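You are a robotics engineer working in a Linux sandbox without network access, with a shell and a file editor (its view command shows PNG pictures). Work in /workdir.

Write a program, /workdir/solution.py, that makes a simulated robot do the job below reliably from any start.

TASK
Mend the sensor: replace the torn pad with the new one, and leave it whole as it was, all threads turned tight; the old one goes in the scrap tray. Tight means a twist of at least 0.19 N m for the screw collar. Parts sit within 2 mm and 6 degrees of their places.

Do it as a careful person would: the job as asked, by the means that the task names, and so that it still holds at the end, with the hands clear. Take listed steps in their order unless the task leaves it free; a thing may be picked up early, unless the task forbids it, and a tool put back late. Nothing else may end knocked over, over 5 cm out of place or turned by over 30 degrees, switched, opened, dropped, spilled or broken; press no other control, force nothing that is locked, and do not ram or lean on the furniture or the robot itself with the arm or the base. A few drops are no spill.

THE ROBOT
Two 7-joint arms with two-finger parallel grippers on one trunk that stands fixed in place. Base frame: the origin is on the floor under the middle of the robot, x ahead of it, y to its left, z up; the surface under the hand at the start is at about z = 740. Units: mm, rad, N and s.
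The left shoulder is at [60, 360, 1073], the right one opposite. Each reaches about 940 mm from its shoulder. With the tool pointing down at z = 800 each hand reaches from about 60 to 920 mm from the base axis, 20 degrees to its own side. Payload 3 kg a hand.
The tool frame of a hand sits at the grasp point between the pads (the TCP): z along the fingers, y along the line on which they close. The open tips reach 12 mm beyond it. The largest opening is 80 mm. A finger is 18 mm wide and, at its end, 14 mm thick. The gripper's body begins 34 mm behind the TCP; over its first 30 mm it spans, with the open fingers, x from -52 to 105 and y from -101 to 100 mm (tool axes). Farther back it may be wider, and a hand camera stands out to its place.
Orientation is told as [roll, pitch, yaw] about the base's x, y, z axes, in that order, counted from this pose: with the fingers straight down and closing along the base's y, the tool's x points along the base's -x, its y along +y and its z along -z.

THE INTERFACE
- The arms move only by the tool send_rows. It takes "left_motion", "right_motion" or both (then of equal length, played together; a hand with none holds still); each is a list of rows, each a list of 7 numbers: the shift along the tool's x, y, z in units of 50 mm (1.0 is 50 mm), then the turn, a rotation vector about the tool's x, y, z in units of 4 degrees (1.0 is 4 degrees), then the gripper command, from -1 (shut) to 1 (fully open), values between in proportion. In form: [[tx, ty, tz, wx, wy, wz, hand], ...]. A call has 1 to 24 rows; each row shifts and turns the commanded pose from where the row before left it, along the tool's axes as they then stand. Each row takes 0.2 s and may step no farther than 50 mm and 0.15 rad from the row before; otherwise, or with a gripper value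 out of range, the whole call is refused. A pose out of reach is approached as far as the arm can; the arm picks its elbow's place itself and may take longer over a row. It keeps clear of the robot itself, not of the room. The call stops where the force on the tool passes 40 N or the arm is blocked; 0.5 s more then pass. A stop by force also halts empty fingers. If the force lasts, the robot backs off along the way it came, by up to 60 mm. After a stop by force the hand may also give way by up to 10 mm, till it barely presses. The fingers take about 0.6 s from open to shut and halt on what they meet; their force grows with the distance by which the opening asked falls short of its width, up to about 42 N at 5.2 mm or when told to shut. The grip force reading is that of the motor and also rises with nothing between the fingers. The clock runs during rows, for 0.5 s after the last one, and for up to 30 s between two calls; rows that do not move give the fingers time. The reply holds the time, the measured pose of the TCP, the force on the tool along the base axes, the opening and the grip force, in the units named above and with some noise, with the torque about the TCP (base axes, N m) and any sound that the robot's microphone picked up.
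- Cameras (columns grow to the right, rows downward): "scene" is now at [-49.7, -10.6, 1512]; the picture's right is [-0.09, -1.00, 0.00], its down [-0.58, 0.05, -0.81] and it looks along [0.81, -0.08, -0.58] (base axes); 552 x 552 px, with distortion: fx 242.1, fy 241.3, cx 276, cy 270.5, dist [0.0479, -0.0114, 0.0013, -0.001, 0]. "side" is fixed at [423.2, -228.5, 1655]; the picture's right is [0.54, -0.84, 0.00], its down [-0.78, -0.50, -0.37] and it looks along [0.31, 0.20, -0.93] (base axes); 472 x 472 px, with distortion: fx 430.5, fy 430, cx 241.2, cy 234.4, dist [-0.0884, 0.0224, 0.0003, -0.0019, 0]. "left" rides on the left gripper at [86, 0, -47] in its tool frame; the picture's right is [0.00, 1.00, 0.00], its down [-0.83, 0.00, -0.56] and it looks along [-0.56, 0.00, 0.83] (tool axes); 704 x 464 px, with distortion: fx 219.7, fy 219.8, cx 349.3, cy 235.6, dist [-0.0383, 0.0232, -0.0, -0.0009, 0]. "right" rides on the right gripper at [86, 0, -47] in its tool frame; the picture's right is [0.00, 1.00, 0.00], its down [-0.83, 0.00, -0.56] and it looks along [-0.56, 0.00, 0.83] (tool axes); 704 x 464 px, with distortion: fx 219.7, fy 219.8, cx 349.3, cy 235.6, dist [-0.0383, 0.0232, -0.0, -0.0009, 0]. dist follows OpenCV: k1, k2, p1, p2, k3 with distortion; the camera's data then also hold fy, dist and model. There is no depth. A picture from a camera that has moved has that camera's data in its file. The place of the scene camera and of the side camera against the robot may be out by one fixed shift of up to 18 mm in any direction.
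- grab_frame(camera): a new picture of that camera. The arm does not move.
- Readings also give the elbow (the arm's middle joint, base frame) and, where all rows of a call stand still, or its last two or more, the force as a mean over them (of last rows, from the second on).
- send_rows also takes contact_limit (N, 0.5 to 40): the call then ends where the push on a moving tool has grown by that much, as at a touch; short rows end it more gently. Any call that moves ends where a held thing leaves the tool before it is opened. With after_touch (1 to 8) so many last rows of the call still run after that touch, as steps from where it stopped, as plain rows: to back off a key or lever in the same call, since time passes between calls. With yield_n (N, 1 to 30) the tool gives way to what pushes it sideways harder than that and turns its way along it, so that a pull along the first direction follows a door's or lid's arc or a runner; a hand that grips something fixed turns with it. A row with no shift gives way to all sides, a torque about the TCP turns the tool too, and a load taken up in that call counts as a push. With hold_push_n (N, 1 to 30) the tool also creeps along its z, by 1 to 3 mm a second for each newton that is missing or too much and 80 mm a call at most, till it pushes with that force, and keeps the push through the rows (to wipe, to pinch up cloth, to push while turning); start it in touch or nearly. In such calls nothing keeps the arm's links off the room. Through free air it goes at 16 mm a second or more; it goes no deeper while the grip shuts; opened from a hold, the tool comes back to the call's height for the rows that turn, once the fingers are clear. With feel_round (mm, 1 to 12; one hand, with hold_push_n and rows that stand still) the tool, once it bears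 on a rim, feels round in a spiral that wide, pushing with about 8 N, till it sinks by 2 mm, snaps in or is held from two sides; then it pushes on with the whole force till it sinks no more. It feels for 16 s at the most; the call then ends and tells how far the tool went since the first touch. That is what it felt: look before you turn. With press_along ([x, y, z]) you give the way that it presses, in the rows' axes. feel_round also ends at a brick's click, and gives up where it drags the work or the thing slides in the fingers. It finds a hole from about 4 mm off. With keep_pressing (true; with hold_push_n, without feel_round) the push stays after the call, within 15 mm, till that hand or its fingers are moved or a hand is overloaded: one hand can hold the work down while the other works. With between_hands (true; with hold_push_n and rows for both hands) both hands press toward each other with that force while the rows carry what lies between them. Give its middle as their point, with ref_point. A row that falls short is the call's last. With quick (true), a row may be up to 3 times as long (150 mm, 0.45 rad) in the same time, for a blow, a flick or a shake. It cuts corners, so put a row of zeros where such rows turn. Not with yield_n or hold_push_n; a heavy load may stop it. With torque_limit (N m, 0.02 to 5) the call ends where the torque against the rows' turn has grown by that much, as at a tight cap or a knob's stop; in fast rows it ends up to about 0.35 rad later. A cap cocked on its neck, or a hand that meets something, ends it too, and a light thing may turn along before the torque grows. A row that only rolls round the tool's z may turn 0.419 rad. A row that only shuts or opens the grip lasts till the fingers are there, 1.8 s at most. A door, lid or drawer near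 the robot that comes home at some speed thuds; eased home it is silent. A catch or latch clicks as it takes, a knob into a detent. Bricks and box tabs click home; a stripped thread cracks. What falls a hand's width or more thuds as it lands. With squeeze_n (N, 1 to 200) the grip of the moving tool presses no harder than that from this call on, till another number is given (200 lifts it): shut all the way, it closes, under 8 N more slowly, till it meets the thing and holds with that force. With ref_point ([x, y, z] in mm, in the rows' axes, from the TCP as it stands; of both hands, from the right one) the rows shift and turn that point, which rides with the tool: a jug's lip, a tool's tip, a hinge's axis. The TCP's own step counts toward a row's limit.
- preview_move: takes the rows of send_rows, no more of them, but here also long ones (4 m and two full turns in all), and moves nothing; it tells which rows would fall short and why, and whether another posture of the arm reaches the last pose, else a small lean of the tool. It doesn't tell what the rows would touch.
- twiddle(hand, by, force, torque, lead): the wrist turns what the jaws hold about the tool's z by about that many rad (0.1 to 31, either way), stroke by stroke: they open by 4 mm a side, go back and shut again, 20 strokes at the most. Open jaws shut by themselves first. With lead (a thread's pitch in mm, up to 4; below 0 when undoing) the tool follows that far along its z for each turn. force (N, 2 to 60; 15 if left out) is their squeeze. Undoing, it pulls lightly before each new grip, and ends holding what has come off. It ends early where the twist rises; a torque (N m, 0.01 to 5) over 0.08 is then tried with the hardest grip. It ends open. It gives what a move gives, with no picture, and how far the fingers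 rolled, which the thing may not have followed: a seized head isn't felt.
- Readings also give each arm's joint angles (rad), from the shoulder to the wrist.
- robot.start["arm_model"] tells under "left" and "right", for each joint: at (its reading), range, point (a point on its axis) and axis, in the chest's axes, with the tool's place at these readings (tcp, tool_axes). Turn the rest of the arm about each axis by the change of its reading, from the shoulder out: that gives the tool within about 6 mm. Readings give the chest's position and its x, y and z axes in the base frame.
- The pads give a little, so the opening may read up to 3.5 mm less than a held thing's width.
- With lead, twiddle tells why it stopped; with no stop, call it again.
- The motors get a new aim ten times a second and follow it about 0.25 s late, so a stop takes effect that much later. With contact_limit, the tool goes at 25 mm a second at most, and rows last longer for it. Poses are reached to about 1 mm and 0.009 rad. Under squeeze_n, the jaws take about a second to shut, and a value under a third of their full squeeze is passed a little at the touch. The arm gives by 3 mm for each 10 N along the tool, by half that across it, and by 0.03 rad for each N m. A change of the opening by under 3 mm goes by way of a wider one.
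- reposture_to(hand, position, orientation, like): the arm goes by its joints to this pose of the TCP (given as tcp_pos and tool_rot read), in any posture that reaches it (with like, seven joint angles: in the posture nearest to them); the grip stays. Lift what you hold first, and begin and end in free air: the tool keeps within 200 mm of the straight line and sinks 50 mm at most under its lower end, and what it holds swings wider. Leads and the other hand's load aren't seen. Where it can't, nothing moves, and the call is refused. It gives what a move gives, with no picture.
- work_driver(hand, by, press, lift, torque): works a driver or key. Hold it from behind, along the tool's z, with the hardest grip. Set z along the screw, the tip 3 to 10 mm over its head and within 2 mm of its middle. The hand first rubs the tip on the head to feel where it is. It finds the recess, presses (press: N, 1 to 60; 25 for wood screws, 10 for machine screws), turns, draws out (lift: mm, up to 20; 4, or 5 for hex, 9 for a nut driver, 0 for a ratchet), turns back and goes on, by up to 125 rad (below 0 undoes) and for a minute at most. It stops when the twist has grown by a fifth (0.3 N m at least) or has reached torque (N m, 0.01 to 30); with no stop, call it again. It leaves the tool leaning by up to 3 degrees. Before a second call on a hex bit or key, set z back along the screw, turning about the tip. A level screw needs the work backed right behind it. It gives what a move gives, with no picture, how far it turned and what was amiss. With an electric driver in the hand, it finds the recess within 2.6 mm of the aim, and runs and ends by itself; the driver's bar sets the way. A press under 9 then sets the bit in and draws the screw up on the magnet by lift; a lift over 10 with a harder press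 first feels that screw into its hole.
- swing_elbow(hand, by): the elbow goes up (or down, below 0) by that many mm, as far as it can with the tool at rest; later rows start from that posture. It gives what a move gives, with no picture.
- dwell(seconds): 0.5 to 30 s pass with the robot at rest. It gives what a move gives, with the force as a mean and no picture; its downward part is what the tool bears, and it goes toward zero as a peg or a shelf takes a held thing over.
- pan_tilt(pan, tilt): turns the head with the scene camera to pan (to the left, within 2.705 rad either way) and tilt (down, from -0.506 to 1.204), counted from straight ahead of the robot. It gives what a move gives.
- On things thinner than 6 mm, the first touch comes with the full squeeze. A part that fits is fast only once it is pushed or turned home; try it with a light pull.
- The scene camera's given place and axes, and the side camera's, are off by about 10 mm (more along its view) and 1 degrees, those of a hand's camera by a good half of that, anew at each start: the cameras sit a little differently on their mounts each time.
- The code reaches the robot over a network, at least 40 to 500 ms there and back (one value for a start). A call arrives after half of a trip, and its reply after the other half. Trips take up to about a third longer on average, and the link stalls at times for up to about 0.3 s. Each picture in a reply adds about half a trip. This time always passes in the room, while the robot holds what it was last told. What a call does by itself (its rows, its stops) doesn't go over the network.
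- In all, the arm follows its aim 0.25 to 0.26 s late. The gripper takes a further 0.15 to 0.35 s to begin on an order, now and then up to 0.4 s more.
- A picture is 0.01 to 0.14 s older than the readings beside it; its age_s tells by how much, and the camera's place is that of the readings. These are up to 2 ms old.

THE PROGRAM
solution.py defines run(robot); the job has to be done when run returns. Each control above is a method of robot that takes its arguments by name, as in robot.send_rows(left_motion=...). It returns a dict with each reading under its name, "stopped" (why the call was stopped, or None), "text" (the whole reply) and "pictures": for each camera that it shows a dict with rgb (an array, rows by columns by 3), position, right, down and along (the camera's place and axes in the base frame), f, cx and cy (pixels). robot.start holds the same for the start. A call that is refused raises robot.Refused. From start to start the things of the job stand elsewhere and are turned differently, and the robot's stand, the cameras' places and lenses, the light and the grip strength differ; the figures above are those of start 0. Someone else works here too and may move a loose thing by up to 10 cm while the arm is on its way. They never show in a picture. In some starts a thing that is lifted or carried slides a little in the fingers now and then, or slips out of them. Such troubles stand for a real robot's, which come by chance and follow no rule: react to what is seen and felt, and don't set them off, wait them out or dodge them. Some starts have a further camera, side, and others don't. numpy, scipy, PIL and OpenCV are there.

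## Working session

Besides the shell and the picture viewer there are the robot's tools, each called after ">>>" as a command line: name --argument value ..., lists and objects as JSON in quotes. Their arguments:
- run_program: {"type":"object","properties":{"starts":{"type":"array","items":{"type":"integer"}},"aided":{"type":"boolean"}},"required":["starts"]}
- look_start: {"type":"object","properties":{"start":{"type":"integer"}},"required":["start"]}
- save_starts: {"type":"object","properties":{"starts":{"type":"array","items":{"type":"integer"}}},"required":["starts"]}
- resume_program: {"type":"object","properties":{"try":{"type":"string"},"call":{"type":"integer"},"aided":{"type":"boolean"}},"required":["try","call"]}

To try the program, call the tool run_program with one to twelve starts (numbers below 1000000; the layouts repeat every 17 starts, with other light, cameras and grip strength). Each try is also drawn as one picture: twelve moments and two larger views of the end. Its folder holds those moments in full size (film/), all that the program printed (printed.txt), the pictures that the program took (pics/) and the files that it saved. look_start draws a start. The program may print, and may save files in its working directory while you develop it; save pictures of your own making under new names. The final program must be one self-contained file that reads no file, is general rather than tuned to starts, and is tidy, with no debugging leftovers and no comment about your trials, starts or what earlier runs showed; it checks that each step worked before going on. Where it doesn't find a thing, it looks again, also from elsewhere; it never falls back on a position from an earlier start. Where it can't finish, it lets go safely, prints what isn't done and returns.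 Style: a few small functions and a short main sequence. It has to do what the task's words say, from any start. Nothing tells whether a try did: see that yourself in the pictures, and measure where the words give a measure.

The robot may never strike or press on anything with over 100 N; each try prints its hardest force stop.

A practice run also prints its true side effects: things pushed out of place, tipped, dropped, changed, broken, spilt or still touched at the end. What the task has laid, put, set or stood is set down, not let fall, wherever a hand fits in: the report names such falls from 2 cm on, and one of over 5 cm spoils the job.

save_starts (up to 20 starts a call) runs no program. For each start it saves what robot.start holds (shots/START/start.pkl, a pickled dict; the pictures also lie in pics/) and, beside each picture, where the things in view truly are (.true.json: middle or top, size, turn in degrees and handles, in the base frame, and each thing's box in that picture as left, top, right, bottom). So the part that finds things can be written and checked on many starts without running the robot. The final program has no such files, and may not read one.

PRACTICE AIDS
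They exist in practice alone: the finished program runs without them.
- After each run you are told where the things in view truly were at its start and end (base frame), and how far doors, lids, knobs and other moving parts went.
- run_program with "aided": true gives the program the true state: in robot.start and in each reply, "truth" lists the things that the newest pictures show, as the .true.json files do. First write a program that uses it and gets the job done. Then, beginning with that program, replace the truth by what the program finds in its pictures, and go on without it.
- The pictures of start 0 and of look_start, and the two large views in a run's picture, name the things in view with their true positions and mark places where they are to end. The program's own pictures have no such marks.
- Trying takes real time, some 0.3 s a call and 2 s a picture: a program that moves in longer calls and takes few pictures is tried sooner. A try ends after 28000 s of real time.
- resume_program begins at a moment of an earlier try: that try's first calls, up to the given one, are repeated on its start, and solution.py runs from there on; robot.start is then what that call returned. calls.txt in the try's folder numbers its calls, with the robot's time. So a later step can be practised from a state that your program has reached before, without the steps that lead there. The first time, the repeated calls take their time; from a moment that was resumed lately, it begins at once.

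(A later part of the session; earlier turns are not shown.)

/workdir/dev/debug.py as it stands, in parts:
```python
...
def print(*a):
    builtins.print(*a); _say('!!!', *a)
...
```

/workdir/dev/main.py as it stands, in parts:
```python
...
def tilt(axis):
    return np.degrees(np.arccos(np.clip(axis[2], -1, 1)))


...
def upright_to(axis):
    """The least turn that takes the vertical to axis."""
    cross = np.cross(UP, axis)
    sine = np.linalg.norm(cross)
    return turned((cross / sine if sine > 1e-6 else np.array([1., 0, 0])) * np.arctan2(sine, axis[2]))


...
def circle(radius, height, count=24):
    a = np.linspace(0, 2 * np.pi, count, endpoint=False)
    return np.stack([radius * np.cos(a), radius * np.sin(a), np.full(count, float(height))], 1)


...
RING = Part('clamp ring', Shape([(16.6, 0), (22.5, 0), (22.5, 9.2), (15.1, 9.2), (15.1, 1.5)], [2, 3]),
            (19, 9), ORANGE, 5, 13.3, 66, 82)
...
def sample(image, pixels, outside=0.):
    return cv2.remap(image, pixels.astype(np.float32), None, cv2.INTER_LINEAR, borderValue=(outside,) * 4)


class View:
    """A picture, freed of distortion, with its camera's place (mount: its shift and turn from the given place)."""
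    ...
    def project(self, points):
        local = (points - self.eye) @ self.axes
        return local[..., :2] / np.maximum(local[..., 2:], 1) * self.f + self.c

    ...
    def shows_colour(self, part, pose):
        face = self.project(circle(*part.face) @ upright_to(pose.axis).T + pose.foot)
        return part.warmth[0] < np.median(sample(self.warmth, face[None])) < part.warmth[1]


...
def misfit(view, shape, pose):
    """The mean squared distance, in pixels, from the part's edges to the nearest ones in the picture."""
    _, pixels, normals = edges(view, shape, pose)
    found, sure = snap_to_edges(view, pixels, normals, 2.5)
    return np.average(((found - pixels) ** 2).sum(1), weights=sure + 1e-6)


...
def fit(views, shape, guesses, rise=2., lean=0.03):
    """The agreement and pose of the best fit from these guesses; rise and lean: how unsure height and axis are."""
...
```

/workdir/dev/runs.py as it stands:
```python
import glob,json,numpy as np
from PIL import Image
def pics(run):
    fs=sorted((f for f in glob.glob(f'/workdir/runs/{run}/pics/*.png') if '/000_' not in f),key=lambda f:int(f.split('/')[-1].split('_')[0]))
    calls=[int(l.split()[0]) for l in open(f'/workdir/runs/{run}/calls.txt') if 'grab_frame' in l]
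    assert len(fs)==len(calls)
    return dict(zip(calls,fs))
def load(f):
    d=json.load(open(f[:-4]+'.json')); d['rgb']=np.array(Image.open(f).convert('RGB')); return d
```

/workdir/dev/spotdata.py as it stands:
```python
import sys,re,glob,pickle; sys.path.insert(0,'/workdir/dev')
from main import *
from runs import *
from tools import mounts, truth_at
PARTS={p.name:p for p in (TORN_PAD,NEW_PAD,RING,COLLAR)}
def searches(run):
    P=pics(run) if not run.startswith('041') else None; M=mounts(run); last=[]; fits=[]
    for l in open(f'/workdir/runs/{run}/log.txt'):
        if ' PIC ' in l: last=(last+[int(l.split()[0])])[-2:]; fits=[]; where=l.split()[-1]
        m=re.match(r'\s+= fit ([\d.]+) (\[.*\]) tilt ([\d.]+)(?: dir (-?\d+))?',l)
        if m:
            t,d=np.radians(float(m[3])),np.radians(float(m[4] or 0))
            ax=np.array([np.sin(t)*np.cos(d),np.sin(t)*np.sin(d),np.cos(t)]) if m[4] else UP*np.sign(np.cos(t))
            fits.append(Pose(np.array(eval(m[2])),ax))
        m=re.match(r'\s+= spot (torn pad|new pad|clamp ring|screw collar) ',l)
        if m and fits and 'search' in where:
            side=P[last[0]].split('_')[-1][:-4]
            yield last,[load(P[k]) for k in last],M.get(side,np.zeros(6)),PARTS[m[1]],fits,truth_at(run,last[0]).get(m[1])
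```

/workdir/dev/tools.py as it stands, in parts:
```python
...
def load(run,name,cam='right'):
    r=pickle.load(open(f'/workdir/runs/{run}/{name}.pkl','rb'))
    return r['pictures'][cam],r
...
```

>>> run_program --starts '[60,63,65,66,67,68,69,70]' --aided true

```text
start 60: the program ran to its end; ended at 807 s after 342 calls; force stops 0; side effects: none; picture: runs/044_start60/film.png
truly, at the start (base frame, mm): new pad middle [548.0, -194.0, 755.0], turned -25.0 degrees; clamp ring middle [670.0, -100.0, 810.0], turned -90.0 degrees; screw collar middle [670.0, -100.0, 802.0], turned -90.0 degrees; torn pad middle [670.0, -100.0, 807.0], turned -90.0 degrees; scrap top [651.0, 51.0, 744.0], turned -94.0 degrees; scrap tray middle [651.0, 51.0, 754.0], turned -94.0 degrees; spares dish middle [654.0, -335.0, 747.0], turned -73.0 degrees; cradle bracket middle [430.0, -160.0, 760.0], turned 92.0 degrees; touch sensor leaflet middle [882.0, -43.0, 873.0], turned -91.0 degrees
truly, at the end (base frame, mm): new pad middle [670.0, -100.0, 807.0], turned -102.0 degrees; clamp ring middle [670.0, -100.0, 810.0], turned 80.0 degrees; screw collar middle [756.0, -24.0, 769.0], turned 58.0 degrees; torn pad middle [651.0, 51.0, 759.0], turned -90.0 degrees; scrap top [651.0, 51.0, 744.0], turned -94.0 degrees; touch sensor leaflet middle [883.0, -43.0, 873.0], turned -91.0 degrees; scrap tray middle [651.0, 51.0, 754.0], turned -94.0 degrees; spares dish middle [654.0, -335.0, 747.0], turned -73.0 degrees; cradle bracket middle [430.0, -160.0, 760.0], turned 92.0 degrees
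TEST drop new pad tilt
TEST ok new pad
TEST drop clamp ring near
TEST ok clamp ring
TEST drop screw collar near
Trouble: the gripper cannot get at the screw collar.
Trouble: the gripper cannot get at the screw collar.
Trouble: the gripper cannot get at the screw collar.
Trouble: the gripper cannot get at the screw collar.
Trouble: the gripper cannot get at the screw collar.
Trouble: the gripper cannot get at the screw collar.
Trouble: the gripper cannot get at the screw collar.
Trouble: the gripper cannot get at the screw collar.
Trouble: the gripper cannot get at the screw collar.
Trouble: the gripper cannot get at the screw collar.
TEST FAILED it went wrong too often

start 63: the program ran to its end; ended at 1263 s after 551 calls; force stops 0; side effects: none; picture: runs/044_start63/film.png
truly, at the start (base frame, mm): new pad middle [745.0, -62.0, 755.0], turned 63.0 degrees; clamp ring middle [720.0, 50.0, 810.0], turned -90.0 degrees; screw collar middle [720.0, 50.0, 802.0], turned -90.0 degrees; torn pad middle [720.0, 50.0, 807.0], turned -90.0 degrees; scrap top [692.0, 321.0, 744.0], turned -91.0 degrees; spares dish middle [624.0, -89.0, 747.0], turned -53.0 degrees; scrap tray middle [692.0, 321.0, 754.0], turned -91.0 degrees; cradle bracket middle [480.0, -10.0, 760.0], turned 92.0 degrees; touch sensor leaflet middle [955.0, -3.0, 873.0], turned -92.0 degrees
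truly, at the end (base frame, mm): new pad middle [720.0, 50.0, 807.0], turned 52.0 degrees; clamp ring middle [719.0, 50.0, 810.0], turned -93.0 degrees; screw collar middle [720.0, 50.0, 802.0], turned -46.0 degrees; torn pad middle [695.0, 322.0, 759.0], turned -98.0 degrees; scrap top [692.0, 321.0, 744.0], turned -91.0 degrees; spares dish middle [622.0, -95.0, 747.0], turned -45.0 degrees; touch sensor leaflet middle [955.0, -3.0, 873.0], turned -92.0 degrees; cradle bracket middle [480.0, -10.0, 760.0], turned 92.0 degrees; scrap tray middle [692.0, 321.0, 754.0], turned -91.0 degrees
TEST drop new pad near
Trouble: the new pad was not found.
TEST ok new pad
TEST drop clamp ring near
TEST ok clamp ring
TEST drop screw collar flip
TEST ok screw collar

start 65: the program ran to its end; ended at 1270 s after 497 calls; force stops 0; side effects: none; picture: runs/044_start65/film.png
truly, at the start (base frame, mm): new pad middle [673.0, -198.0, 755.0], turned -14.0 degrees; clamp ring middle [670.0, 50.0, 810.0], turned -90.0 degrees; screw collar middle [670.0, 50.0, 802.0], turned -90.0 degrees; torn pad middle [670.0, 50.0, 807.0], turned -90.0 degrees; scrap top [613.0, 233.0, 744.0], turned -116.0 degrees; scrap tray middle [613.0, 233.0, 754.0], turned -116.0 degrees; spares dish middle [552.0, -77.0, 747.0], turned -73.0 degrees; cradle bracket middle [430.0, -10.0, 760.0], turned 92.0 degrees; touch sensor leaflet middle [912.0, 70.0, 873.0], turned -87.0 degrees
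truly, at the end (base frame, mm): new pad middle [670.0, 50.0, 807.0], turned 23.0 degrees; clamp ring middle [579.0, 70.0, 762.0], turned -76.0 degrees; screw collar middle [546.0, 59.0, 756.0], turned -140.0 degrees; torn pad middle [614.0, 232.0, 759.0], turned -90.0 degrees; scrap top [613.0, 233.0, 744.0], turned -116.0 degrees; scrap tray middle [613.0, 233.0, 754.0], turned -116.0 degrees; touch sensor leaflet middle [912.0, 70.0, 873.0], turned -87.0 degrees; cradle bracket middle [430.0, -10.0, 760.0], turned 92.0 degrees; spares dish middle [552.0, -77.0, 747.0], turned -73.0 degrees
TEST drop new pad near
TEST ok new pad
TEST drop clamp ring near
Trouble: the clamp ring is no longer where it was seen.
Trouble: the clamp ring was not found.
Trouble: the clamp ring is no longer where it was seen.
Trouble: the clamp ring is no longer where it was seen.
Trouble: the gripper cannot get at the clamp ring.
Trouble: the clamp ring is no longer where it was seen.
Trouble: the fingers met something on the way to the clamp ring.
Trouble: the clamp ring is no longer where it was seen.
Trouble: the clamp ring is no longer where it was seen.
Trouble: the clamp ring is no longer where it was seen.
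TEST FAILED it went wrong too often

start 66: the program ran to its end; ended at 1084 s after 551 calls; force stops 0; side effects: none; picture: runs/044_start66/film.png
truly, at the start (base frame, mm): new pad middle [576.0, 19.0, 755.0], turned 106.0 degrees; clamp ring middle [670.0, 0.0, 810.0], turned -90.0 degrees; screw collar middle [670.0, 0.0, 802.0], turned -90.0 degrees; torn pad middle [670.0, 0.0, 807.0], turned -90.0 degrees; scrap top [686.0, 156.0, 744.0], turned -93.0 degrees; spares dish middle [734.0, -176.0, 747.0], turned -67.0 degrees; scrap tray middle [686.0, 156.0, 754.0], turned -93.0 degrees; cradle bracket middle [430.0, -60.0, 760.0], turned 91.0 degrees
truly, at the end (base frame, mm): new pad middle [670.0, 0.0, 807.0], turned 76.0 degrees; clamp ring middle [669.0, 0.0, 810.0], turned 11.0 degrees; screw collar middle [670.0, 0.0, 802.0], turned -44.0 degrees; torn pad middle [688.0, 155.0, 759.0], turned -100.0 degrees; scrap top [686.0, 156.0, 744.0], turned -93.0 degrees; scrap tray middle [686.0, 156.0, 754.0], turned -93.0 degrees; spares dish middle [734.0, -178.0, 747.0], turned -68.0 degrees; cradle bracket middle [430.0, -60.0, 760.0], turned 91.0 degrees; touch sensor leaflet middle [973.0, 63.0, 873.0], turned -88.0 degrees
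Trouble: the new pad is no longer where it was seen.
TEST drop new pad near
Trouble: stopped in row 7 (right hand): the held thing left the tool; the commanded pose is now the measured one.
TEST ok new pad
TEST drop clamp ring near
Trouble: the clamp ring is no longer where it was seen.
Trouble: the right arm fell short of its aim.
Trouble: the right arm fell short of its aim.
Trouble: the gripper cannot get at the clamp ring.
Trouble: stopped in row 4 (right hand): the held thing left the tool; the commanded pose is now the measured one.
TEST ok clamp ring
TEST drop screw collar near
TEST ok screw collar

start 67: the program ran to its end; ended at 737 s after 314 calls; force stops 0; side effects: none; picture: runs/044_start67/film.png
truly, at the start (base frame, mm): new pad middle [777.0, -176.0, 755.0], turned -37.0 degrees; clamp ring middle [670.0, -50.0, 810.0], turned -90.0 degrees; screw collar middle [670.0, -50.0, 802.0], turned -90.0 degrees; torn pad middle [670.0, -50.0, 807.0], turned -90.0 degrees; scrap top [721.0, 221.0, 744.0], turned -65.0 degrees; spares dish middle [561.0, -168.0, 747.0], turned -79.0 degrees; cradle bracket middle [430.0, -110.0, 760.0], turned 92.0 degrees; scrap tray middle [721.0, 221.0, 754.0], turned -65.0 degrees
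truly, at the end (base frame, mm): new pad middle [697.0, -1.0, 763.0], turned -52.0 degrees; clamp ring middle [616.0, 102.0, 744.0], turned -90.0 degrees; screw collar middle [546.0, -32.0, 756.0], turned -140.0 degrees; torn pad middle [722.0, 222.0, 759.0], turned -90.0 degrees; scrap top [721.0, 221.0, 744.0], turned -65.0 degrees; spares dish middle [561.0, -168.0, 747.0], turned -79.0 degrees; scrap tray middle [721.0, 221.0, 754.0], turned -65.0 degrees; touch sensor leaflet middle [958.0, -97.0, 873.0], turned -100.0 degrees; cradle bracket middle [430.0, -110.0, 760.0], turned 92.0 degrees
TEST drop new pad near
Trouble: the new pad is no longer where it was seen.
Trouble: the new pad is no longer where it was seen.
Trouble: the new pad is no longer where it was seen.
Trouble: the new pad is no longer where it was seen.
Trouble: the new pad is no longer where it was seen.
Trouble: the new pad is no longer where it was seen.
Trouble: the new pad is no longer where it was seen.
Trouble: the new pad is no longer where it was seen.
Trouble: the new pad is no longer where it was seen.
Trouble: the new pad is no longer where it was seen.
TEST FAILED it went wrong too often

start 68: the program ran to its end; ended at 1308 s after 616 calls; force stops 0; side effects: none; picture: runs/044_start68/film.png
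truly, at the start (base frame, mm): new pad middle [783.0, -282.0, 755.0], turned 145.0 degrees; clamp ring middle [720.0, -150.0, 810.0], turned -90.0 degrees; screw collar middle [720.0, -150.0, 802.0], turned -90.0 degrees; torn pad middle [720.0, -150.0, 807.0], turned -90.0 degrees; scrap top [698.0, 128.0, 744.0], turned -62.0 degrees; spares dish middle [592.0, -343.0, 747.0], turned -81.0 degrees; scrap tray middle [698.0, 128.0, 754.0], turned -62.0 degrees; cradle bracket middle [480.0, -210.0, 760.0], turned 91.0 degrees
truly, at the end (base frame, mm): new pad middle [720.0, -150.0, 807.0], turned -167.0 degrees; clamp ring middle [719.0, -150.0, 810.0], turned -94.0 degrees; screw collar middle [720.0, -150.0, 802.0], turned 9.0 degrees; torn pad middle [699.0, 128.0, 759.0], turned -90.0 degrees; scrap top [698.0, 128.0, 744.0], turned -62.0 degrees; touch sensor leaflet middle [934.0, -184.0, 873.0], turned -89.0 degrees; spares dish middle [592.0, -343.0, 747.0], turned -81.0 degrees; cradle bracket middle [480.0, -210.0, 760.0], turned 91.0 degrees; scrap tray middle [698.0, 128.0, 754.0], turned -62.0 degrees
TEST drop new pad near
Trouble: stopped in row 15 (left hand): the held thing left the tool; the commanded pose is now the measured one.
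TEST ok new pad
TEST drop clamp ring flip
TEST ok clamp ring
Trouble: stopped in row 6 (right hand): the held thing left the tool; the commanded pose is now the measured one.
Trouble: the left arm fell short of its aim.
TEST drop screw collar flip
Trouble: the left arm fell short of its aim.
Trouble: the screw collar is no longer where it was seen.
TEST ok screw collar

start 69: the program ran to its end; ended at 848 s after 450 calls; force stops 0; side effects: none; picture: runs/044_start69/film.png
truly, at the start (base frame, mm): new pad middle [534.0, 44.0, 755.0], turned 128.0 degrees; clamp ring middle [670.0, 50.0, 810.0], turned -90.0 degrees; screw collar middle [670.0, 50.0, 802.0], turned -90.0 degrees; torn pad middle [670.0, 50.0, 807.0], turned -90.0 degrees; scrap top [586.0, 260.0, 744.0], turned -94.0 degrees; cradle bracket middle [430.0, -10.0, 760.0], turned 91.0 degrees; spares dish middle [656.0, -140.0, 747.0], turned -90.0 degrees; scrap tray middle [586.0, 260.0, 754.0], turned -94.0 degrees
truly, at the end (base frame, mm): new pad middle [670.0, 50.0, 807.0], turned 141.0 degrees; clamp ring middle [670.0, 50.0, 810.0], turned 94.0 degrees; screw collar middle [670.0, 50.0, 802.0], turned -29.0 degrees; torn pad middle [589.0, 263.0, 759.0], turned -91.0 degrees; scrap top [587.0, 267.0, 744.0], turned -97.0 degrees; spares dish middle [656.0, -140.0, 747.0], turned -90.0 degrees; touch sensor leaflet middle [928.0, 58.0, 873.0], turned -108.0 degrees; scrap tray middle [587.0, 267.0, 754.0], turned -97.0 degrees; cradle bracket middle [430.0, -10.0, 760.0], turned 91.0 degrees
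TEST drop new pad near
TEST ok new pad
TEST drop clamp ring near
TEST ok clamp ring
TEST drop screw collar flip
Trouble: the screw collar is no longer where it was seen.
TEST ok screw collar

start 70: the program ran to its end; ended at 1157 s after 556 calls; force stops 0; side effects: none; picture: runs/044_start70/film.png
truly, at the start (base frame, mm): new pad middle [832.0, -226.0, 755.0], turned 126.0 degrees; clamp ring middle [770.0, -50.0, 810.0], turned -90.0 degrees; screw collar middle [770.0, -50.0, 802.0], turned -90.0 degrees; torn pad middle [770.0, -50.0, 807.0], turned -90.0 degrees; scrap top [762.0, 180.0, 744.0], turned -65.0 degrees; spares dish middle [668.0, -251.0, 747.0], turned -75.0 degrees; cradle bracket middle [530.0, -110.0, 760.0], turned 91.0 degrees; scrap tray middle [762.0, 180.0, 754.0], turned -65.0 degrees
truly, at the end (base frame, mm): new pad middle [770.0, -50.0, 807.0], turned 166.0 degrees; clamp ring middle [769.0, -50.0, 810.0], turned -96.0 degrees; screw collar middle [770.0, -50.0, 802.0], turned 171.0 degrees; torn pad middle [765.0, 180.0, 759.0], turned -90.0 degrees; scrap top [762.0, 180.0, 744.0], turned -65.0 degrees; spares dish middle [668.0, -251.0, 747.0], turned -75.0 degrees; scrap tray middle [762.0, 180.0, 754.0], turned -65.0 degrees; cradle bracket middle [530.0, -110.0, 760.0], turned 91.0 degrees; touch sensor leaflet middle [1047.0, -141.0, 873.0], turned -89.0 degrees
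TEST drop new pad near
Trouble: the right arm fell short of its aim.
Trouble: the right arm fell short of its aim.
TEST ok new pad
TEST drop clamp ring flip
TEST ok clamp ring
TEST drop screw collar near
TEST ok screw collar
```

```bash
cd /workdir; for s in 60:screw 67:new 65:clamp; do echo "=== $s"; cat runs/044_start${s%:*}/log.txt | awk "/TEST drop ${s#*:}/{p=1} p" | awk '/PIC .*grasp/{g=2} /= fit/{if(g>0)print; next} /^ *[0-9]+ [0-9]+s/{g=0} {print}' | grep "spot\|!!!\|grasp\|\* \|lower \|way_up\|free_place \|= fit" | sed 's/put_on>pick>take>//; s/; the commanded.*//' | cut -c1-170 | head -48; done
```

```text
=== 60:screw
!!! TEST drop screw collar near
        * screw collar[719, -76, 874]t0
        * screw collar[717, -75, 857]t0
        * screw collar[754, -23, 771]t85 touch sensor leaflet[883, -43, 873]t0
        * screw collar[756, -24, 769]t90
     = spot screw collar 66 [743.8, -15.1, 766.8] tilt 89.6 dir -31
!!! Trouble: the gripper cannot get at the screw collar.
     = spot screw collar 50 [742.8, -16.4, 767.8] tilt 89.7 dir -30
!!! Trouble: the gripper cannot get at the screw collar.
     = spot screw collar 104 [742.4, -15.5, 768.3] tilt 88.5 dir -32
!!! Trouble: the gripper cannot get at the screw collar.
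     = spot screw collar 109 [742.4, -15.6, 768.7] tilt 88.2 dir -32
!!! Trouble: the gripper cannot get at the screw collar.
     = spot screw collar 101 [742.6, -15.4, 768.3] tilt 88.4 dir -32
!!! Trouble: the gripper cannot get at the screw collar.
     = spot screw collar 107 [742.5, -15.6, 768.5] tilt 88.5 dir -32
!!! Trouble: the gripper cannot get at the screw collar.
     = spot screw collar 99 [742.9, -15.4, 768.1] tilt 88.7 dir -32
!!! Trouble: the gripper cannot get at the screw collar.
     = spot screw collar 112 [742.6, -15.6, 768.4] tilt 88.5 dir -33
!!! Trouble: the gripper cannot get at the screw collar.
     = spot screw collar 111 [742.5, -15.4, 768.6] tilt 88.5 dir -32
!!! Trouble: the gripper cannot get at the screw collar.
     = spot screw collar 106 [742.5, -15.6, 768.7] tilt 88.2 dir -33
!!! Trouble: the gripper cannot get at the screw collar.
!!! TEST FAILED it went wrong too often
=== 67:new
!!! TEST drop new pad near
        * new pad[697, -1, 852]t0
        * new pad[697, -1, 763]t0
     = spot new pad 411 [699.3, -1.6, 744.2] tilt 0.3
200 334s grasp>jaws R[712.9, -49.2, 860.9] r[-0.1, -0.1, 0.1] F[-0.0, 0.0, -0.0] T-0.01 w59.8 
201 336s grasp>go R[700.5, -0.5, 859.6] r[0.0, 7.0, 29.9] F[-0.0, 0.0, 0.0] T-0.02 w59.8 
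202 337s grasp>go R[699.9, -0.4, 798.3] r[0.0, 7.0, 29.9] F[0.0, -1.0, -1.0] T0.01 w59.8 
203 PIC grasp>look
     = fit 0.64 [699.2, -0.3, 745.1] tilt 0.3
204 340s grasp>feel R[699.9, -0.3, 769.6] r[0.0, 7.0, 29.9] F[-0.0, -0.0, -0.0] T0.0 w59.8 
205 PIC grasp>look
     = fit 0.46 [698.3, -1.1, 746.9] tilt 0.8
!!! Trouble: the new pad is no longer where it was seen.
     = spot new pad 393 [698.3, -1.3, 746.8] tilt 0.1
213 375s grasp>jaws R[715.9, -52.0, 859.9] r[-0.1, 0.2, 0.1] F[0.0, -0.0, -0.0] T-0.02 w59.8 
214 377s grasp>go R[697.6, -2.0, 859.6] r[0.0, -0.1, 44.8] F[-0.0, -0.0, -1.0] T0.02 w59.8 
215 378s grasp>go R[699.3, -1.0, 801.3] r[0.0, -0.1, 44.8] F[-0.0, 0.0, 1.0] T0.01 w59.8 
216 PIC grasp>look
     = fit 0.28 [698.3, -1.6, 747.3] tilt 0.4
!!! Trouble: the new pad is no longer where it was seen.
     = spot new pad 447 [698.7, -1.4, 745.7] tilt 0.0
224 422s grasp>jaws R[713.6, -50.8, 858.8] r[0.0, 0.0, 0.0] F[-0.0, -1.0, -0.0] T-0.01 w61.3 
225 424s grasp>go R[701.1, -1.4, 859.4] r[0.1, 7.1, 30.0] F[-0.0, 1.0, 0.0] T0.02 w59.8 
226 425s grasp>go R[700.0, -0.9, 798.2] r[-0.1, 6.8, 30.0] F[0.0, -0.0, -0.0] T0.05 w59.8 
227 PIC grasp>look
     = fit 0.65 [698.8, -0.5, 746.1] tilt 1.0
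228 428s grasp>feel R[698.9, 0.1, 773.0] r[0.0, 6.8, 30.0] F[0.0, 1.0, 0.0] T-0.01 w59.8 
229 PIC grasp>look
     = fit 0.50 [698.5, -1.0, 746.7] tilt 0.9
!!! Trouble: the new pad is no longer where it was seen.
     = spot new pad 440 [697.8, -1.8, 748.2] tilt 0.3
237 469s grasp>jaws R[714.9, -52.1, 860.2] r[-0.2, -0.1, -0.1] F[-1.0, 0.0, -0.0] T-0.02 w59.7 
238 472s grasp>go R[697.9, -1.5, 859.6] r[0.3, 0.0, 90.1] F[0.0, -1.0, 0.0] T-0.02 w59.7 
239 473s grasp>go R[697.9, -1.2, 800.8] r[0.3, 0.0, 90.1] F[-0.0, 0.0, -0.0] T0.01 w59.7 
240 PIC grasp>look
     = fit 0.53 [698.3, -1.7, 747.4] tilt 0.4
!!! Trouble: the new pad is no longer where it was seen.
     = spot new pad 441 [698.4, -1.2, 746.2] tilt 0.0
248 508s grasp>jaws R[713.5, -52.7, 859.0] r[0.0, 0.0, 0.0] F[-0.0, -0.0, -1.0] T0.0 w59.5 
249 512s grasp>go R[697.8, -1.8, 859.8] r[0.0, 0.2, 90.0] F[-0.0, -0.0, -1.0] T0.0 w59.5 
250 513s grasp>go R[699.9, -0.1, 799.9] r[0.0, 0.2, 90.0] F[0.0, -0.0, 0.0] T0.0 w59.5 
251 PIC grasp>look
     = fit 0.52 [698.2, -1.3, 747.4] tilt 0.1
!!! Trouble: the new pad is no longer where it was seen.
     = spot new pad 432 [698.4, -1.5, 746.7] tilt 0.2
259 552s grasp>jaws R[712.7, -54.0, 858.8] r[0.4, 0.0, -0.2] F[-0.0, -0.0, 1.0] T0.02 w59.6 
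260 553s grasp>go R[698.3, 0.2, 860.4] r[-0.2, 0.1, 30.1] F[0.0, 1.0, 0.0] T-0.01 w59.6 
261 555s grasp>go R[698.4, -2.8, 800.8] r[-0.2, 0.1, 30.0] F[0.0, -0.0, 1.0] T-0.02 w59.6 
=== 65:clamp
!!! TEST drop clamp ring near
        * clamp ring[621, 69, 851]t0
        * clamp ring[579, 70, 762]t72 screw collar[546, 59, 756]t0
        * clamp ring[579, 70, 762]t73
     = spot clamp ring 106 [660.4, 181.6, 764.8] tilt 98.0 dir 154
     = spot clamp ring 117 None
     = spot clamp ring 168 [573.8, 68.1, 760.3] tilt 95.2 dir 1
     = spot clamp ring 92 None
     = spot clamp ring 143 [660.6, 179.7, 767.6] tilt 95.2 dir 153
     = spot clamp ring 117 None
     = spot clamp ring 107 None
     = spot clamp ring 137 [760.7, 725.3, 747.8] tilt 31.9 dir 91
        * roller[740, 1025, 770]t10 roller[690, 1025, 770]t10 roller holder[665, 1025, 757]t0 roller[640, 1025, 770]t10 roller[590, 1025, 770]t10 cradle bracket[690, 1148
        * roller[740, 1025, 770]t10 roller[690, 1025, 770]t10 roller[640, 1025, 770]t10 roller[590, 1025, 770]t10
        * roller[740, 1025, 770]t10 roller[690, 1025, 770]t10 roller[640, 1025, 770]t10 roller[590, 1025, 770]t10
        * roller[740, 1025, 770]t10 roller[690, 1025, 770]t10 roller[640, 1025, 770]t10 roller[590, 1025, 770]t10
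     = spot clamp ring 106 None
        * cradle bracket[430, -10, 760]t0
     = spot clamp ring 172 [590.2, 282.8, 766.9] tilt 94.9 dir 154
     = spot clamp ring 102 None
     = spot clamp ring 137 [663.5, 303.6, 749.8] tilt 30.1 dir 65
     = spot clamp ring 111 [580.3, 265.3, 763.0] tilt 91.5 dir 154
334 715s grasp>jaws L[679.6, 354.4, 858.8] r[0.1, 0.2, -0.1] F[-0.0, 0.0, 0.0] T0.02 w67.5 
335 718s grasp>go L[679.3, 355.4, 859.1] r[-0.1, 0.2, -45.5] F[-0.0, 0.0, 0.0] T0.01 w67.5 
336 723s grasp>go L[574.2, 268.0, 859.6] r[0.3, 49.7, 154.2] F[-1.0, -1.0, -0.0] T-0.02 w67.5 
337 724s grasp>go L[573.7, 267.4, 824.8] r[0.3, 49.6, 154.3] F[-0.0, -0.0, 0.0] T0.0 w67.5 
338 PIC grasp>look
     = fit 0.49 [581.3, 265.9, 763.3] tilt 94.1 dir 154
!!! Trouble: the clamp ring is no longer where it was seen.
     = spot clamp ring 104 None
     = spot clamp ring 145 [737.0, 725.9, 746.3] tilt 30.1 dir 90
        * roller[740, 1025, 770]t10 roller[690, 1025, 770]t10 roller[640, 1025, 770]t10 roller[590, 1025, 770]t10 cradle bracket[690, 1148, 760]t0
        * roller[740, 1025, 770]t10 roller[690, 1025, 770]t10 roller[640, 1025, 770]t10 roller[590, 1025, 770]t10
        * roller[740, 1025, 770]t10 roller[690, 1025, 770]t10 roller[640, 1025, 770]t10 roller[590, 1025, 770]t10
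        * roller[740, 1025, 770]t10 roller[690, 1025, 770]t10 roller[640, 1025, 770]t10 roller[590, 1025, 770]t10
     = spot clamp ring 82 None
        * cradle bracket[430, -10, 760]t0
     = spot clamp ring 143 [559.1, 246.7, 757.6] tilt 84.9 dir -26
     = spot clamp ring 102 None
     = spot clamp ring 100 None
     = spot clamp ring 147 None
     = spot clamp ring 158 [573.0, 67.2, 760.7] tilt 87.7 dir -3
     = spot clamp ring 84 None
     = spot clamp ring 120 [555.6, 252.9, 761.2] tilt 84.0 dir -35
     = spot clamp ring 110 None
     = spot clamp ring 194 [409.3, 766.1, 762.3] tilt 93.6 dir 180
        * roller[640, 1025, 770]t10 roller[690, 1025, 770]t10 roller[740, 1025, 770]t10
        * roller[590, 1025, 770]t10 roller[640, 1025, 770]t10 camera[506, 1092, 755]t0 roller[690, 1025, 770]t10 camera post[485, 1170, 788]t0 roller[740, 1025, 770]t10 c
```

```bash
cd /workdir; for s in 66 68 70; do echo "=== $s"; grep -v "= fit " runs/044_start$s/log.txt | grep -B6 "fell short" | sed 's/put_on>pick>take>//; s/; the commanded.*//' | cut -c1-260; done
```

```text
=== 66
337 634s let_go>jaws R[820.4, 25.8, 825.9] r[-0.4, 39.5, 178.9] F[-0.0, 0.0, 0.0] T0.02 w79.4 
338 636s let_go R[820.4, 25.3, 859.8] r[-0.4, 39.5, 178.9] F[-0.0, -0.0, 0.0] T0.01 w79.4 
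339 638s find>look_closely>look_over>go R[819.9, 24.5, 858.9] r[-10.7, 21.6, 126.8] F[0.0, 1.0, -0.0] T0.02 w79.4 >> right hand out of reach, approached as far as the arm can: row 7 (row 7: the arm is stretched; short by 1.0 mm and 0.105 rad)
340 639s find>look_closely>look_over>go R[813.8, 21.5, 859.8] r[-12.5, 19.2, 115.2] F[0.0, 0.0, -0.0] T0.0 w79.4 >> right hand out of reach, approached as far as the arm can: row 2 (row 2: the arm is stretched; short by 1.0 mm and 0.07 rad)
341 640s find>look_closely>look_over>go R[810.1, 18.2, 859.7] r[-13.4, 17.6, 107.3] F[-0.0, 0.0, 0.0] T-0.03 w79.4 >> right hand out of reach, approached as far as the arm can: row 2 (row 2: the arm is stretched; short by 1.0 mm and 0.14 rad)
342 641s find>look_closely>look_over>go R[805.4, 15.6, 860.3] r[-13.9, 15.6, 99.5] F[0.0, 0.0, 0.0] T-0.04 w79.4 >> right hand out of reach, approached as far as the arm can: row 2 (row 2: the arm is stretched; short by 1.0 mm and 0.14 rad)
!!! Trouble: the right arm fell short of its aim.
343 642s let_go R[805.4, 15.1, 860.6] r[-13.9, 15.7, 99.5] F[-1.0, 1.0, 1.0] T0.0 w79.4 
344 643s let_go>jaws R[805.4, 15.1, 860.6] r[-13.9, 15.7, 99.5] F[0.0, -0.0, 0.0] T-0.02 w79.4 
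345 644s let_go R[805.5, 15.1, 860.6] r[-13.9, 15.7, 99.5] F[-0.0, 0.0, 0.0] T0.04 w79.4 
346 645s find>look_closely>look_over>go R[801.4, 11.9, 860.5] r[-14.1, 13.9, 91.9] F[-1.0, -0.0, -0.0] T0.0 w79.4 >> right hand out of reach, approached as far as the arm can: row 2 (row 2: the arm is stretched; short by 1.0 mm and 0.14 rad)
347 646s find>look_closely>look_over>go R[796.9, 9.6, 859.8] r[-14.0, 11.8, 84.2] F[1.0, 0.0, 1.0] T0.0 w79.4 >> right hand out of reach, approached as far as the arm can: row 2 (row 2: the arm is stretched; short by 1.0 mm and 0.14 rad)
348 647s find>look_closely>look_over>go R[792.5, 6.5, 860.3] r[-13.5, 10.0, 76.3] F[-0.0, -0.0, -1.0] T0.04 w79.4 >> right hand out of reach, approached as far as the arm can: row 2 (row 2: the arm is stretched; short by 1.0 mm and 0.14 rad)
!!! Trouble: the right arm fell short of its aim.
=== 68
        * screw collar[483, 41, 1002]t0
440 885s pick>set_down>bring_over>go L[544.3, -82.2, 898.9] r[0.2, -0.3, 0.0] F[-0.0, -0.0, 2.0] T-0.01 w57.5 >> left hand out of reach, approached as far as the arm can: row 5 (row 5: joint 1 at its end (1 is at the shoulder); short by 36.0 mm and 0.0 rad)
        * screw collar[544, -82, 916]t0
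441 886s pick>set_down>bring_over>go L[544.3, -82.2, 899.0] r[0.2, -0.2, 0.0] F[-0.0, -1.0, -0.0] T-0.04 w57.5 >> left hand out of reach, approached as far as the arm can: row 1 (row 1: joint 1 at its end (1 is at the shoulder); short by 39.0 mm and 0.0 rad)
        * screw collar[544, -82, 917]t0
442 887s pick>set_down>bring_over>go L[544.3, -82.2, 899.0] r[0.2, -0.2, 0.0] F[-0.0, -0.0, 0.0] T-0.02 w57.5 >> left hand out of reach, approached as far as the arm can: row 1 (row 1: joint 1 at its end (1 is at the shoulder); short by 39.0 mm and 0.0 rad)
!!! Trouble: the left arm fell short of its aim.
--
525 1090s put_on>pick>set_down>bring_over>go L[553.3, -73.9, 885.0] r[1.5, 0.0, -0.2] F[-0.0, 1.0, -2.0] T0.05 w57.7 >> left hand out of reach, approached as far as the arm can: row 5 (row 5: joint 1 at its end (1 is at the shoulder); short by 15.0 mm and 0.0 
        * screw collar[553, -74, 883]t1
526 1091s put_on>pick>set_down>bring_over>go L[553.3, -73.9, 885.5] r[1.4, 0.1, -0.2] F[0.0, 0.0, -1.0] T-0.01 w57.7 >> left hand out of reach, approached as far as the arm can: row 1 (row 1: joint 1 at its end (1 is at the shoulder); short by 18.0 mm and 0.0 
        * screw collar[553, -74, 884]t1
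527 1092s put_on>pick>set_down>bring_over>go L[554.3, -74.1, 885.5] r[1.4, 0.1, 0.3] F[1.0, -1.0, -1.0] T-0.01 w57.7 >> left hand out of reach, approached as far as the arm can: row 1 (row 1: joint 1 at its end (1 is at the shoulder); short by 17.0 mm and 0.0 
        * screw collar[554, -74, 883]t1
!!! Trouble: the left arm fell short of its aim.
=== 70
214 PIC find>look_closely>search>look
     = spot new pad 480 [852.0, -204.6, 761.5] tilt 109.9 dir 117
215 445s grasp>jaws R[842.2, -260.7, 860.5] r[0.1, -0.3, 0.0] F[-0.0, 0.0, 1.0] T0.01 w60.2 
216 447s grasp>go R[841.7, -248.4, 859.9] r[-7.7, 6.4, 20.2] F[-0.0, 0.0, 0.0] T0.01 w60.2 >> right hand out of reach, approached as far as the arm can: row 4 (row 4: the arm is stretched; short by 5.0 mm and 0.14 rad)
217 447s grasp>go R[840.8, -247.3, 859.7] r[-8.7, 7.1, 22.2] F[0.0, 1.0, -0.0] T-0.01 w60.2 >> right hand out of reach, approached as far as the arm can: row 1 (row 1: the arm is stretched; short by 3.0 mm and 0.087 rad)
218 448s grasp>go R[839.7, -246.9, 860.1] r[-9.0, 7.7, 23.7] F[1.0, -0.0, -1.0] T0.01 w60.2 >> right hand out of reach, approached as far as the arm can: row 1 (row 1: the arm is stretched; short by 4.0 mm and 0.105 rad)
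!!! Trouble: the right arm fell short of its aim.
--
225 PIC find>look_closely>search>look
     = spot new pad 481 [852.2, -204.3, 761.5] tilt 109.7 dir 118
226 475s grasp>jaws R[843.1, -259.8, 859.2] r[-0.3, 0.2, -0.2] F[-0.0, 0.0, -1.0] T0.04 w60.1 
227 477s grasp>go R[842.4, -248.2, 859.3] r[-7.7, 6.2, 19.7] F[-1.0, 0.0, -0.0] T0.01 w60.1 >> right hand out of reach, approached as far as the arm can: row 4 (row 4: the arm is stretched; short by 4.0 mm and 0.105 rad)
228 478s grasp>go R[841.3, -248.4, 859.7] r[-8.0, 6.7, 20.6] F[0.0, -1.0, 0.0] T0.02 w60.1 >> right hand out of reach, approached as far as the arm can: row 1 (row 1: the arm is stretched; short by 4.0 mm and 0.122 rad)
229 478s grasp>go R[840.5, -247.7, 859.9] r[-8.7, 7.2, 22.2] F[0.0, -1.0, 1.0] T0.02 w60.1 >> right hand out of reach, approached as far as the arm can: row 1 (row 1: the arm is stretched; short by 4.0 mm and 0.105 rad)
!!! Trouble: the right arm fell short of its aim.
```

```bash
cd /workdir; cat > /tmp/ev7.py <<'E'
import sys; sys.path.insert(0,'/workdir/dev')
from spotdata import *
from multiprocessing import Pool
def one(run):
    out=[]
    try:
      for last,ps,mount,part,fits,t in searches(run):
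        views=[View(p,mount) for p in ps]; rows=[]
        for g in fits[:60]:
            sc,p=fit(views,part.shape,[g],4,0.02 if abs(g.axis[2])>0.99 else 0.15)
            if sc<0.6 or not views[0].shows_colour(part,p): continue
            c=p.foot+part.shape.height/2*p.axis
            dt=abs(tilt(p.axis)-t['tilt']) if t else 99
            if t and part is RING: dt=min(dt,abs(180-tilt(p.axis)-t['tilt']))
            d=np.linalg.norm(c-t['centre']) if t else 99
            v=views[0]; face=v.project(circle(*part.face)@upright_to(p.axis).T+p.foot)
            rows.append(dict(sc=sc,mis=np.mean([misfit(v,part.shape,p) for v in views]),d=d,dt=dt,tilt=tilt(p.axis),h=v.eye[2]-740,c=c,red=float(np.median(sample(v.redness,face[None]))),warm=float(np.median(sample(v.warmth,face[None])))))
        if rows: out.append((run,last[0],part.name,t and t['tilt'],rows))
    except Exception as e: print(run,e)
    return out
with Pool(2) as pool: R=sum(pool.map(one,[d.split('/')[-1] for d in sorted(glob.glob('/workdir/runs/04[234]_*')+glob.glob('/workdir/runs/038_*'))],1),[])
pickle.dump(R,open('/tmp/R.pkl','wb')); print(len(R))
E
time python /tmp/ev7.py; python - <<'E'
import pickle,numpy as np
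R=pickle.load(open('/tmp/R.pkl','rb'))
w=lambda r:r['sc']-0.3*r['mis']
for nm in ('torn pad','new pad','clamp ring','screw collar'):
    G=[];B=[]
    for run,n,name,t,rows in R:
        if name!=nm: continue
        g=[r for r in rows if r['d']<7]; b=[r for r in rows if r['d']>25 and r['d']!=99]
        if g: G.append(max(g,key=w))
        if b: B.append(max(b,key=w))
    for lab,L in (('true',G),('ghost',B)):
        if L:
            print(nm,lab,len(L))
            for k,f in (('red',lambda r:r['red']),('warm',lambda r:r['warm']),('ratio',lambda r:r['red']/r['warm']),('worth',w)): print('   ',k,np.round(np.percentile([f(r) for r in L],[0,5,25,50,75,95,100]),2))
E
```

```text
460
torn pad true 45
    red [0.2  0.2  0.21 0.21 0.22 0.22 0.22]
    warm [0.67 0.68 0.72 0.74 0.76 0.78 0.79]
    ratio [0.27 0.28 0.28 0.29 0.3  0.31 0.31]
    worth [0.16 0.46 0.79 0.81 0.86 0.87 0.88]
new pad true 114
    red [-0.01 -0.01 -0.01 -0.   -0.    0.    0.01]
    warm [-0.04 -0.03 -0.02 -0.01 -0.    0.01  0.02]
    ratio [-6.18 -0.9   0.1   0.28  0.42  0.78  6.96]
    worth [0.34 0.47 0.58 0.66 0.74 0.81 0.91]
new pad ghost 14
    red [0.   0.   0.01 0.01 0.02 0.04 0.05]
    warm [-0.01 -0.01 -0.    0.01  0.02  0.1   0.1 ]
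    ratio [-5.71 -5.3  -1.57  0.25  0.56  1.94  3.28]
    worth [0.1  0.14 0.17 0.23 0.31 0.41 0.41]
clamp ring true 144
    red [0.17 0.18 0.22 0.23 0.23 0.24 0.29]
    warm [0.67 0.72 0.93 0.96 0.98 1.   1.03]
    ratio [0.2  0.23 0.23 0.24 0.24 0.27 0.3 ]
    worth [0.19 0.41 0.58 0.83 0.87 0.9  0.92]
clamp ring ghost 51
    red [0.14 0.35 0.65 0.92 0.98 1.15 1.2 ]
    warm [0.39 0.58 0.82 1.05 1.13 1.33 1.44]
    ratio [0.23 0.58 0.86 0.88 0.89 0.92 0.94]
    worth [0.17 0.22 0.33 0.38 0.47 0.61 0.68]
screw collar true 100
    red [-0.93 -0.86 -0.79 -0.78 -0.76 -0.58 -0.55]
    warm [-1.81 -1.6  -1.38 -1.35 -1.33 -1.09 -1.05]
    ratio [0.42 0.52 0.55 0.57 0.58 0.58 0.59]
    worth [0.42 0.57 0.64 0.79 0.84 0.87 0.88]
screw collar ghost 10
    red [-0.43 -0.42 -0.38 -0.36 -0.28 -0.27 -0.26]
    warm [-0.9  -0.89 -0.83 -0.79 -0.63 -0.61 -0.61]
    ratio [0.43 0.44 0.45 0.45 0.46 0.47 0.48]
    worth [0.12 0.16 0.23 0.27 0.51 0.63 0.63]
real	0m53.554s
user	1m40.100s
sys	0m1.208s
```

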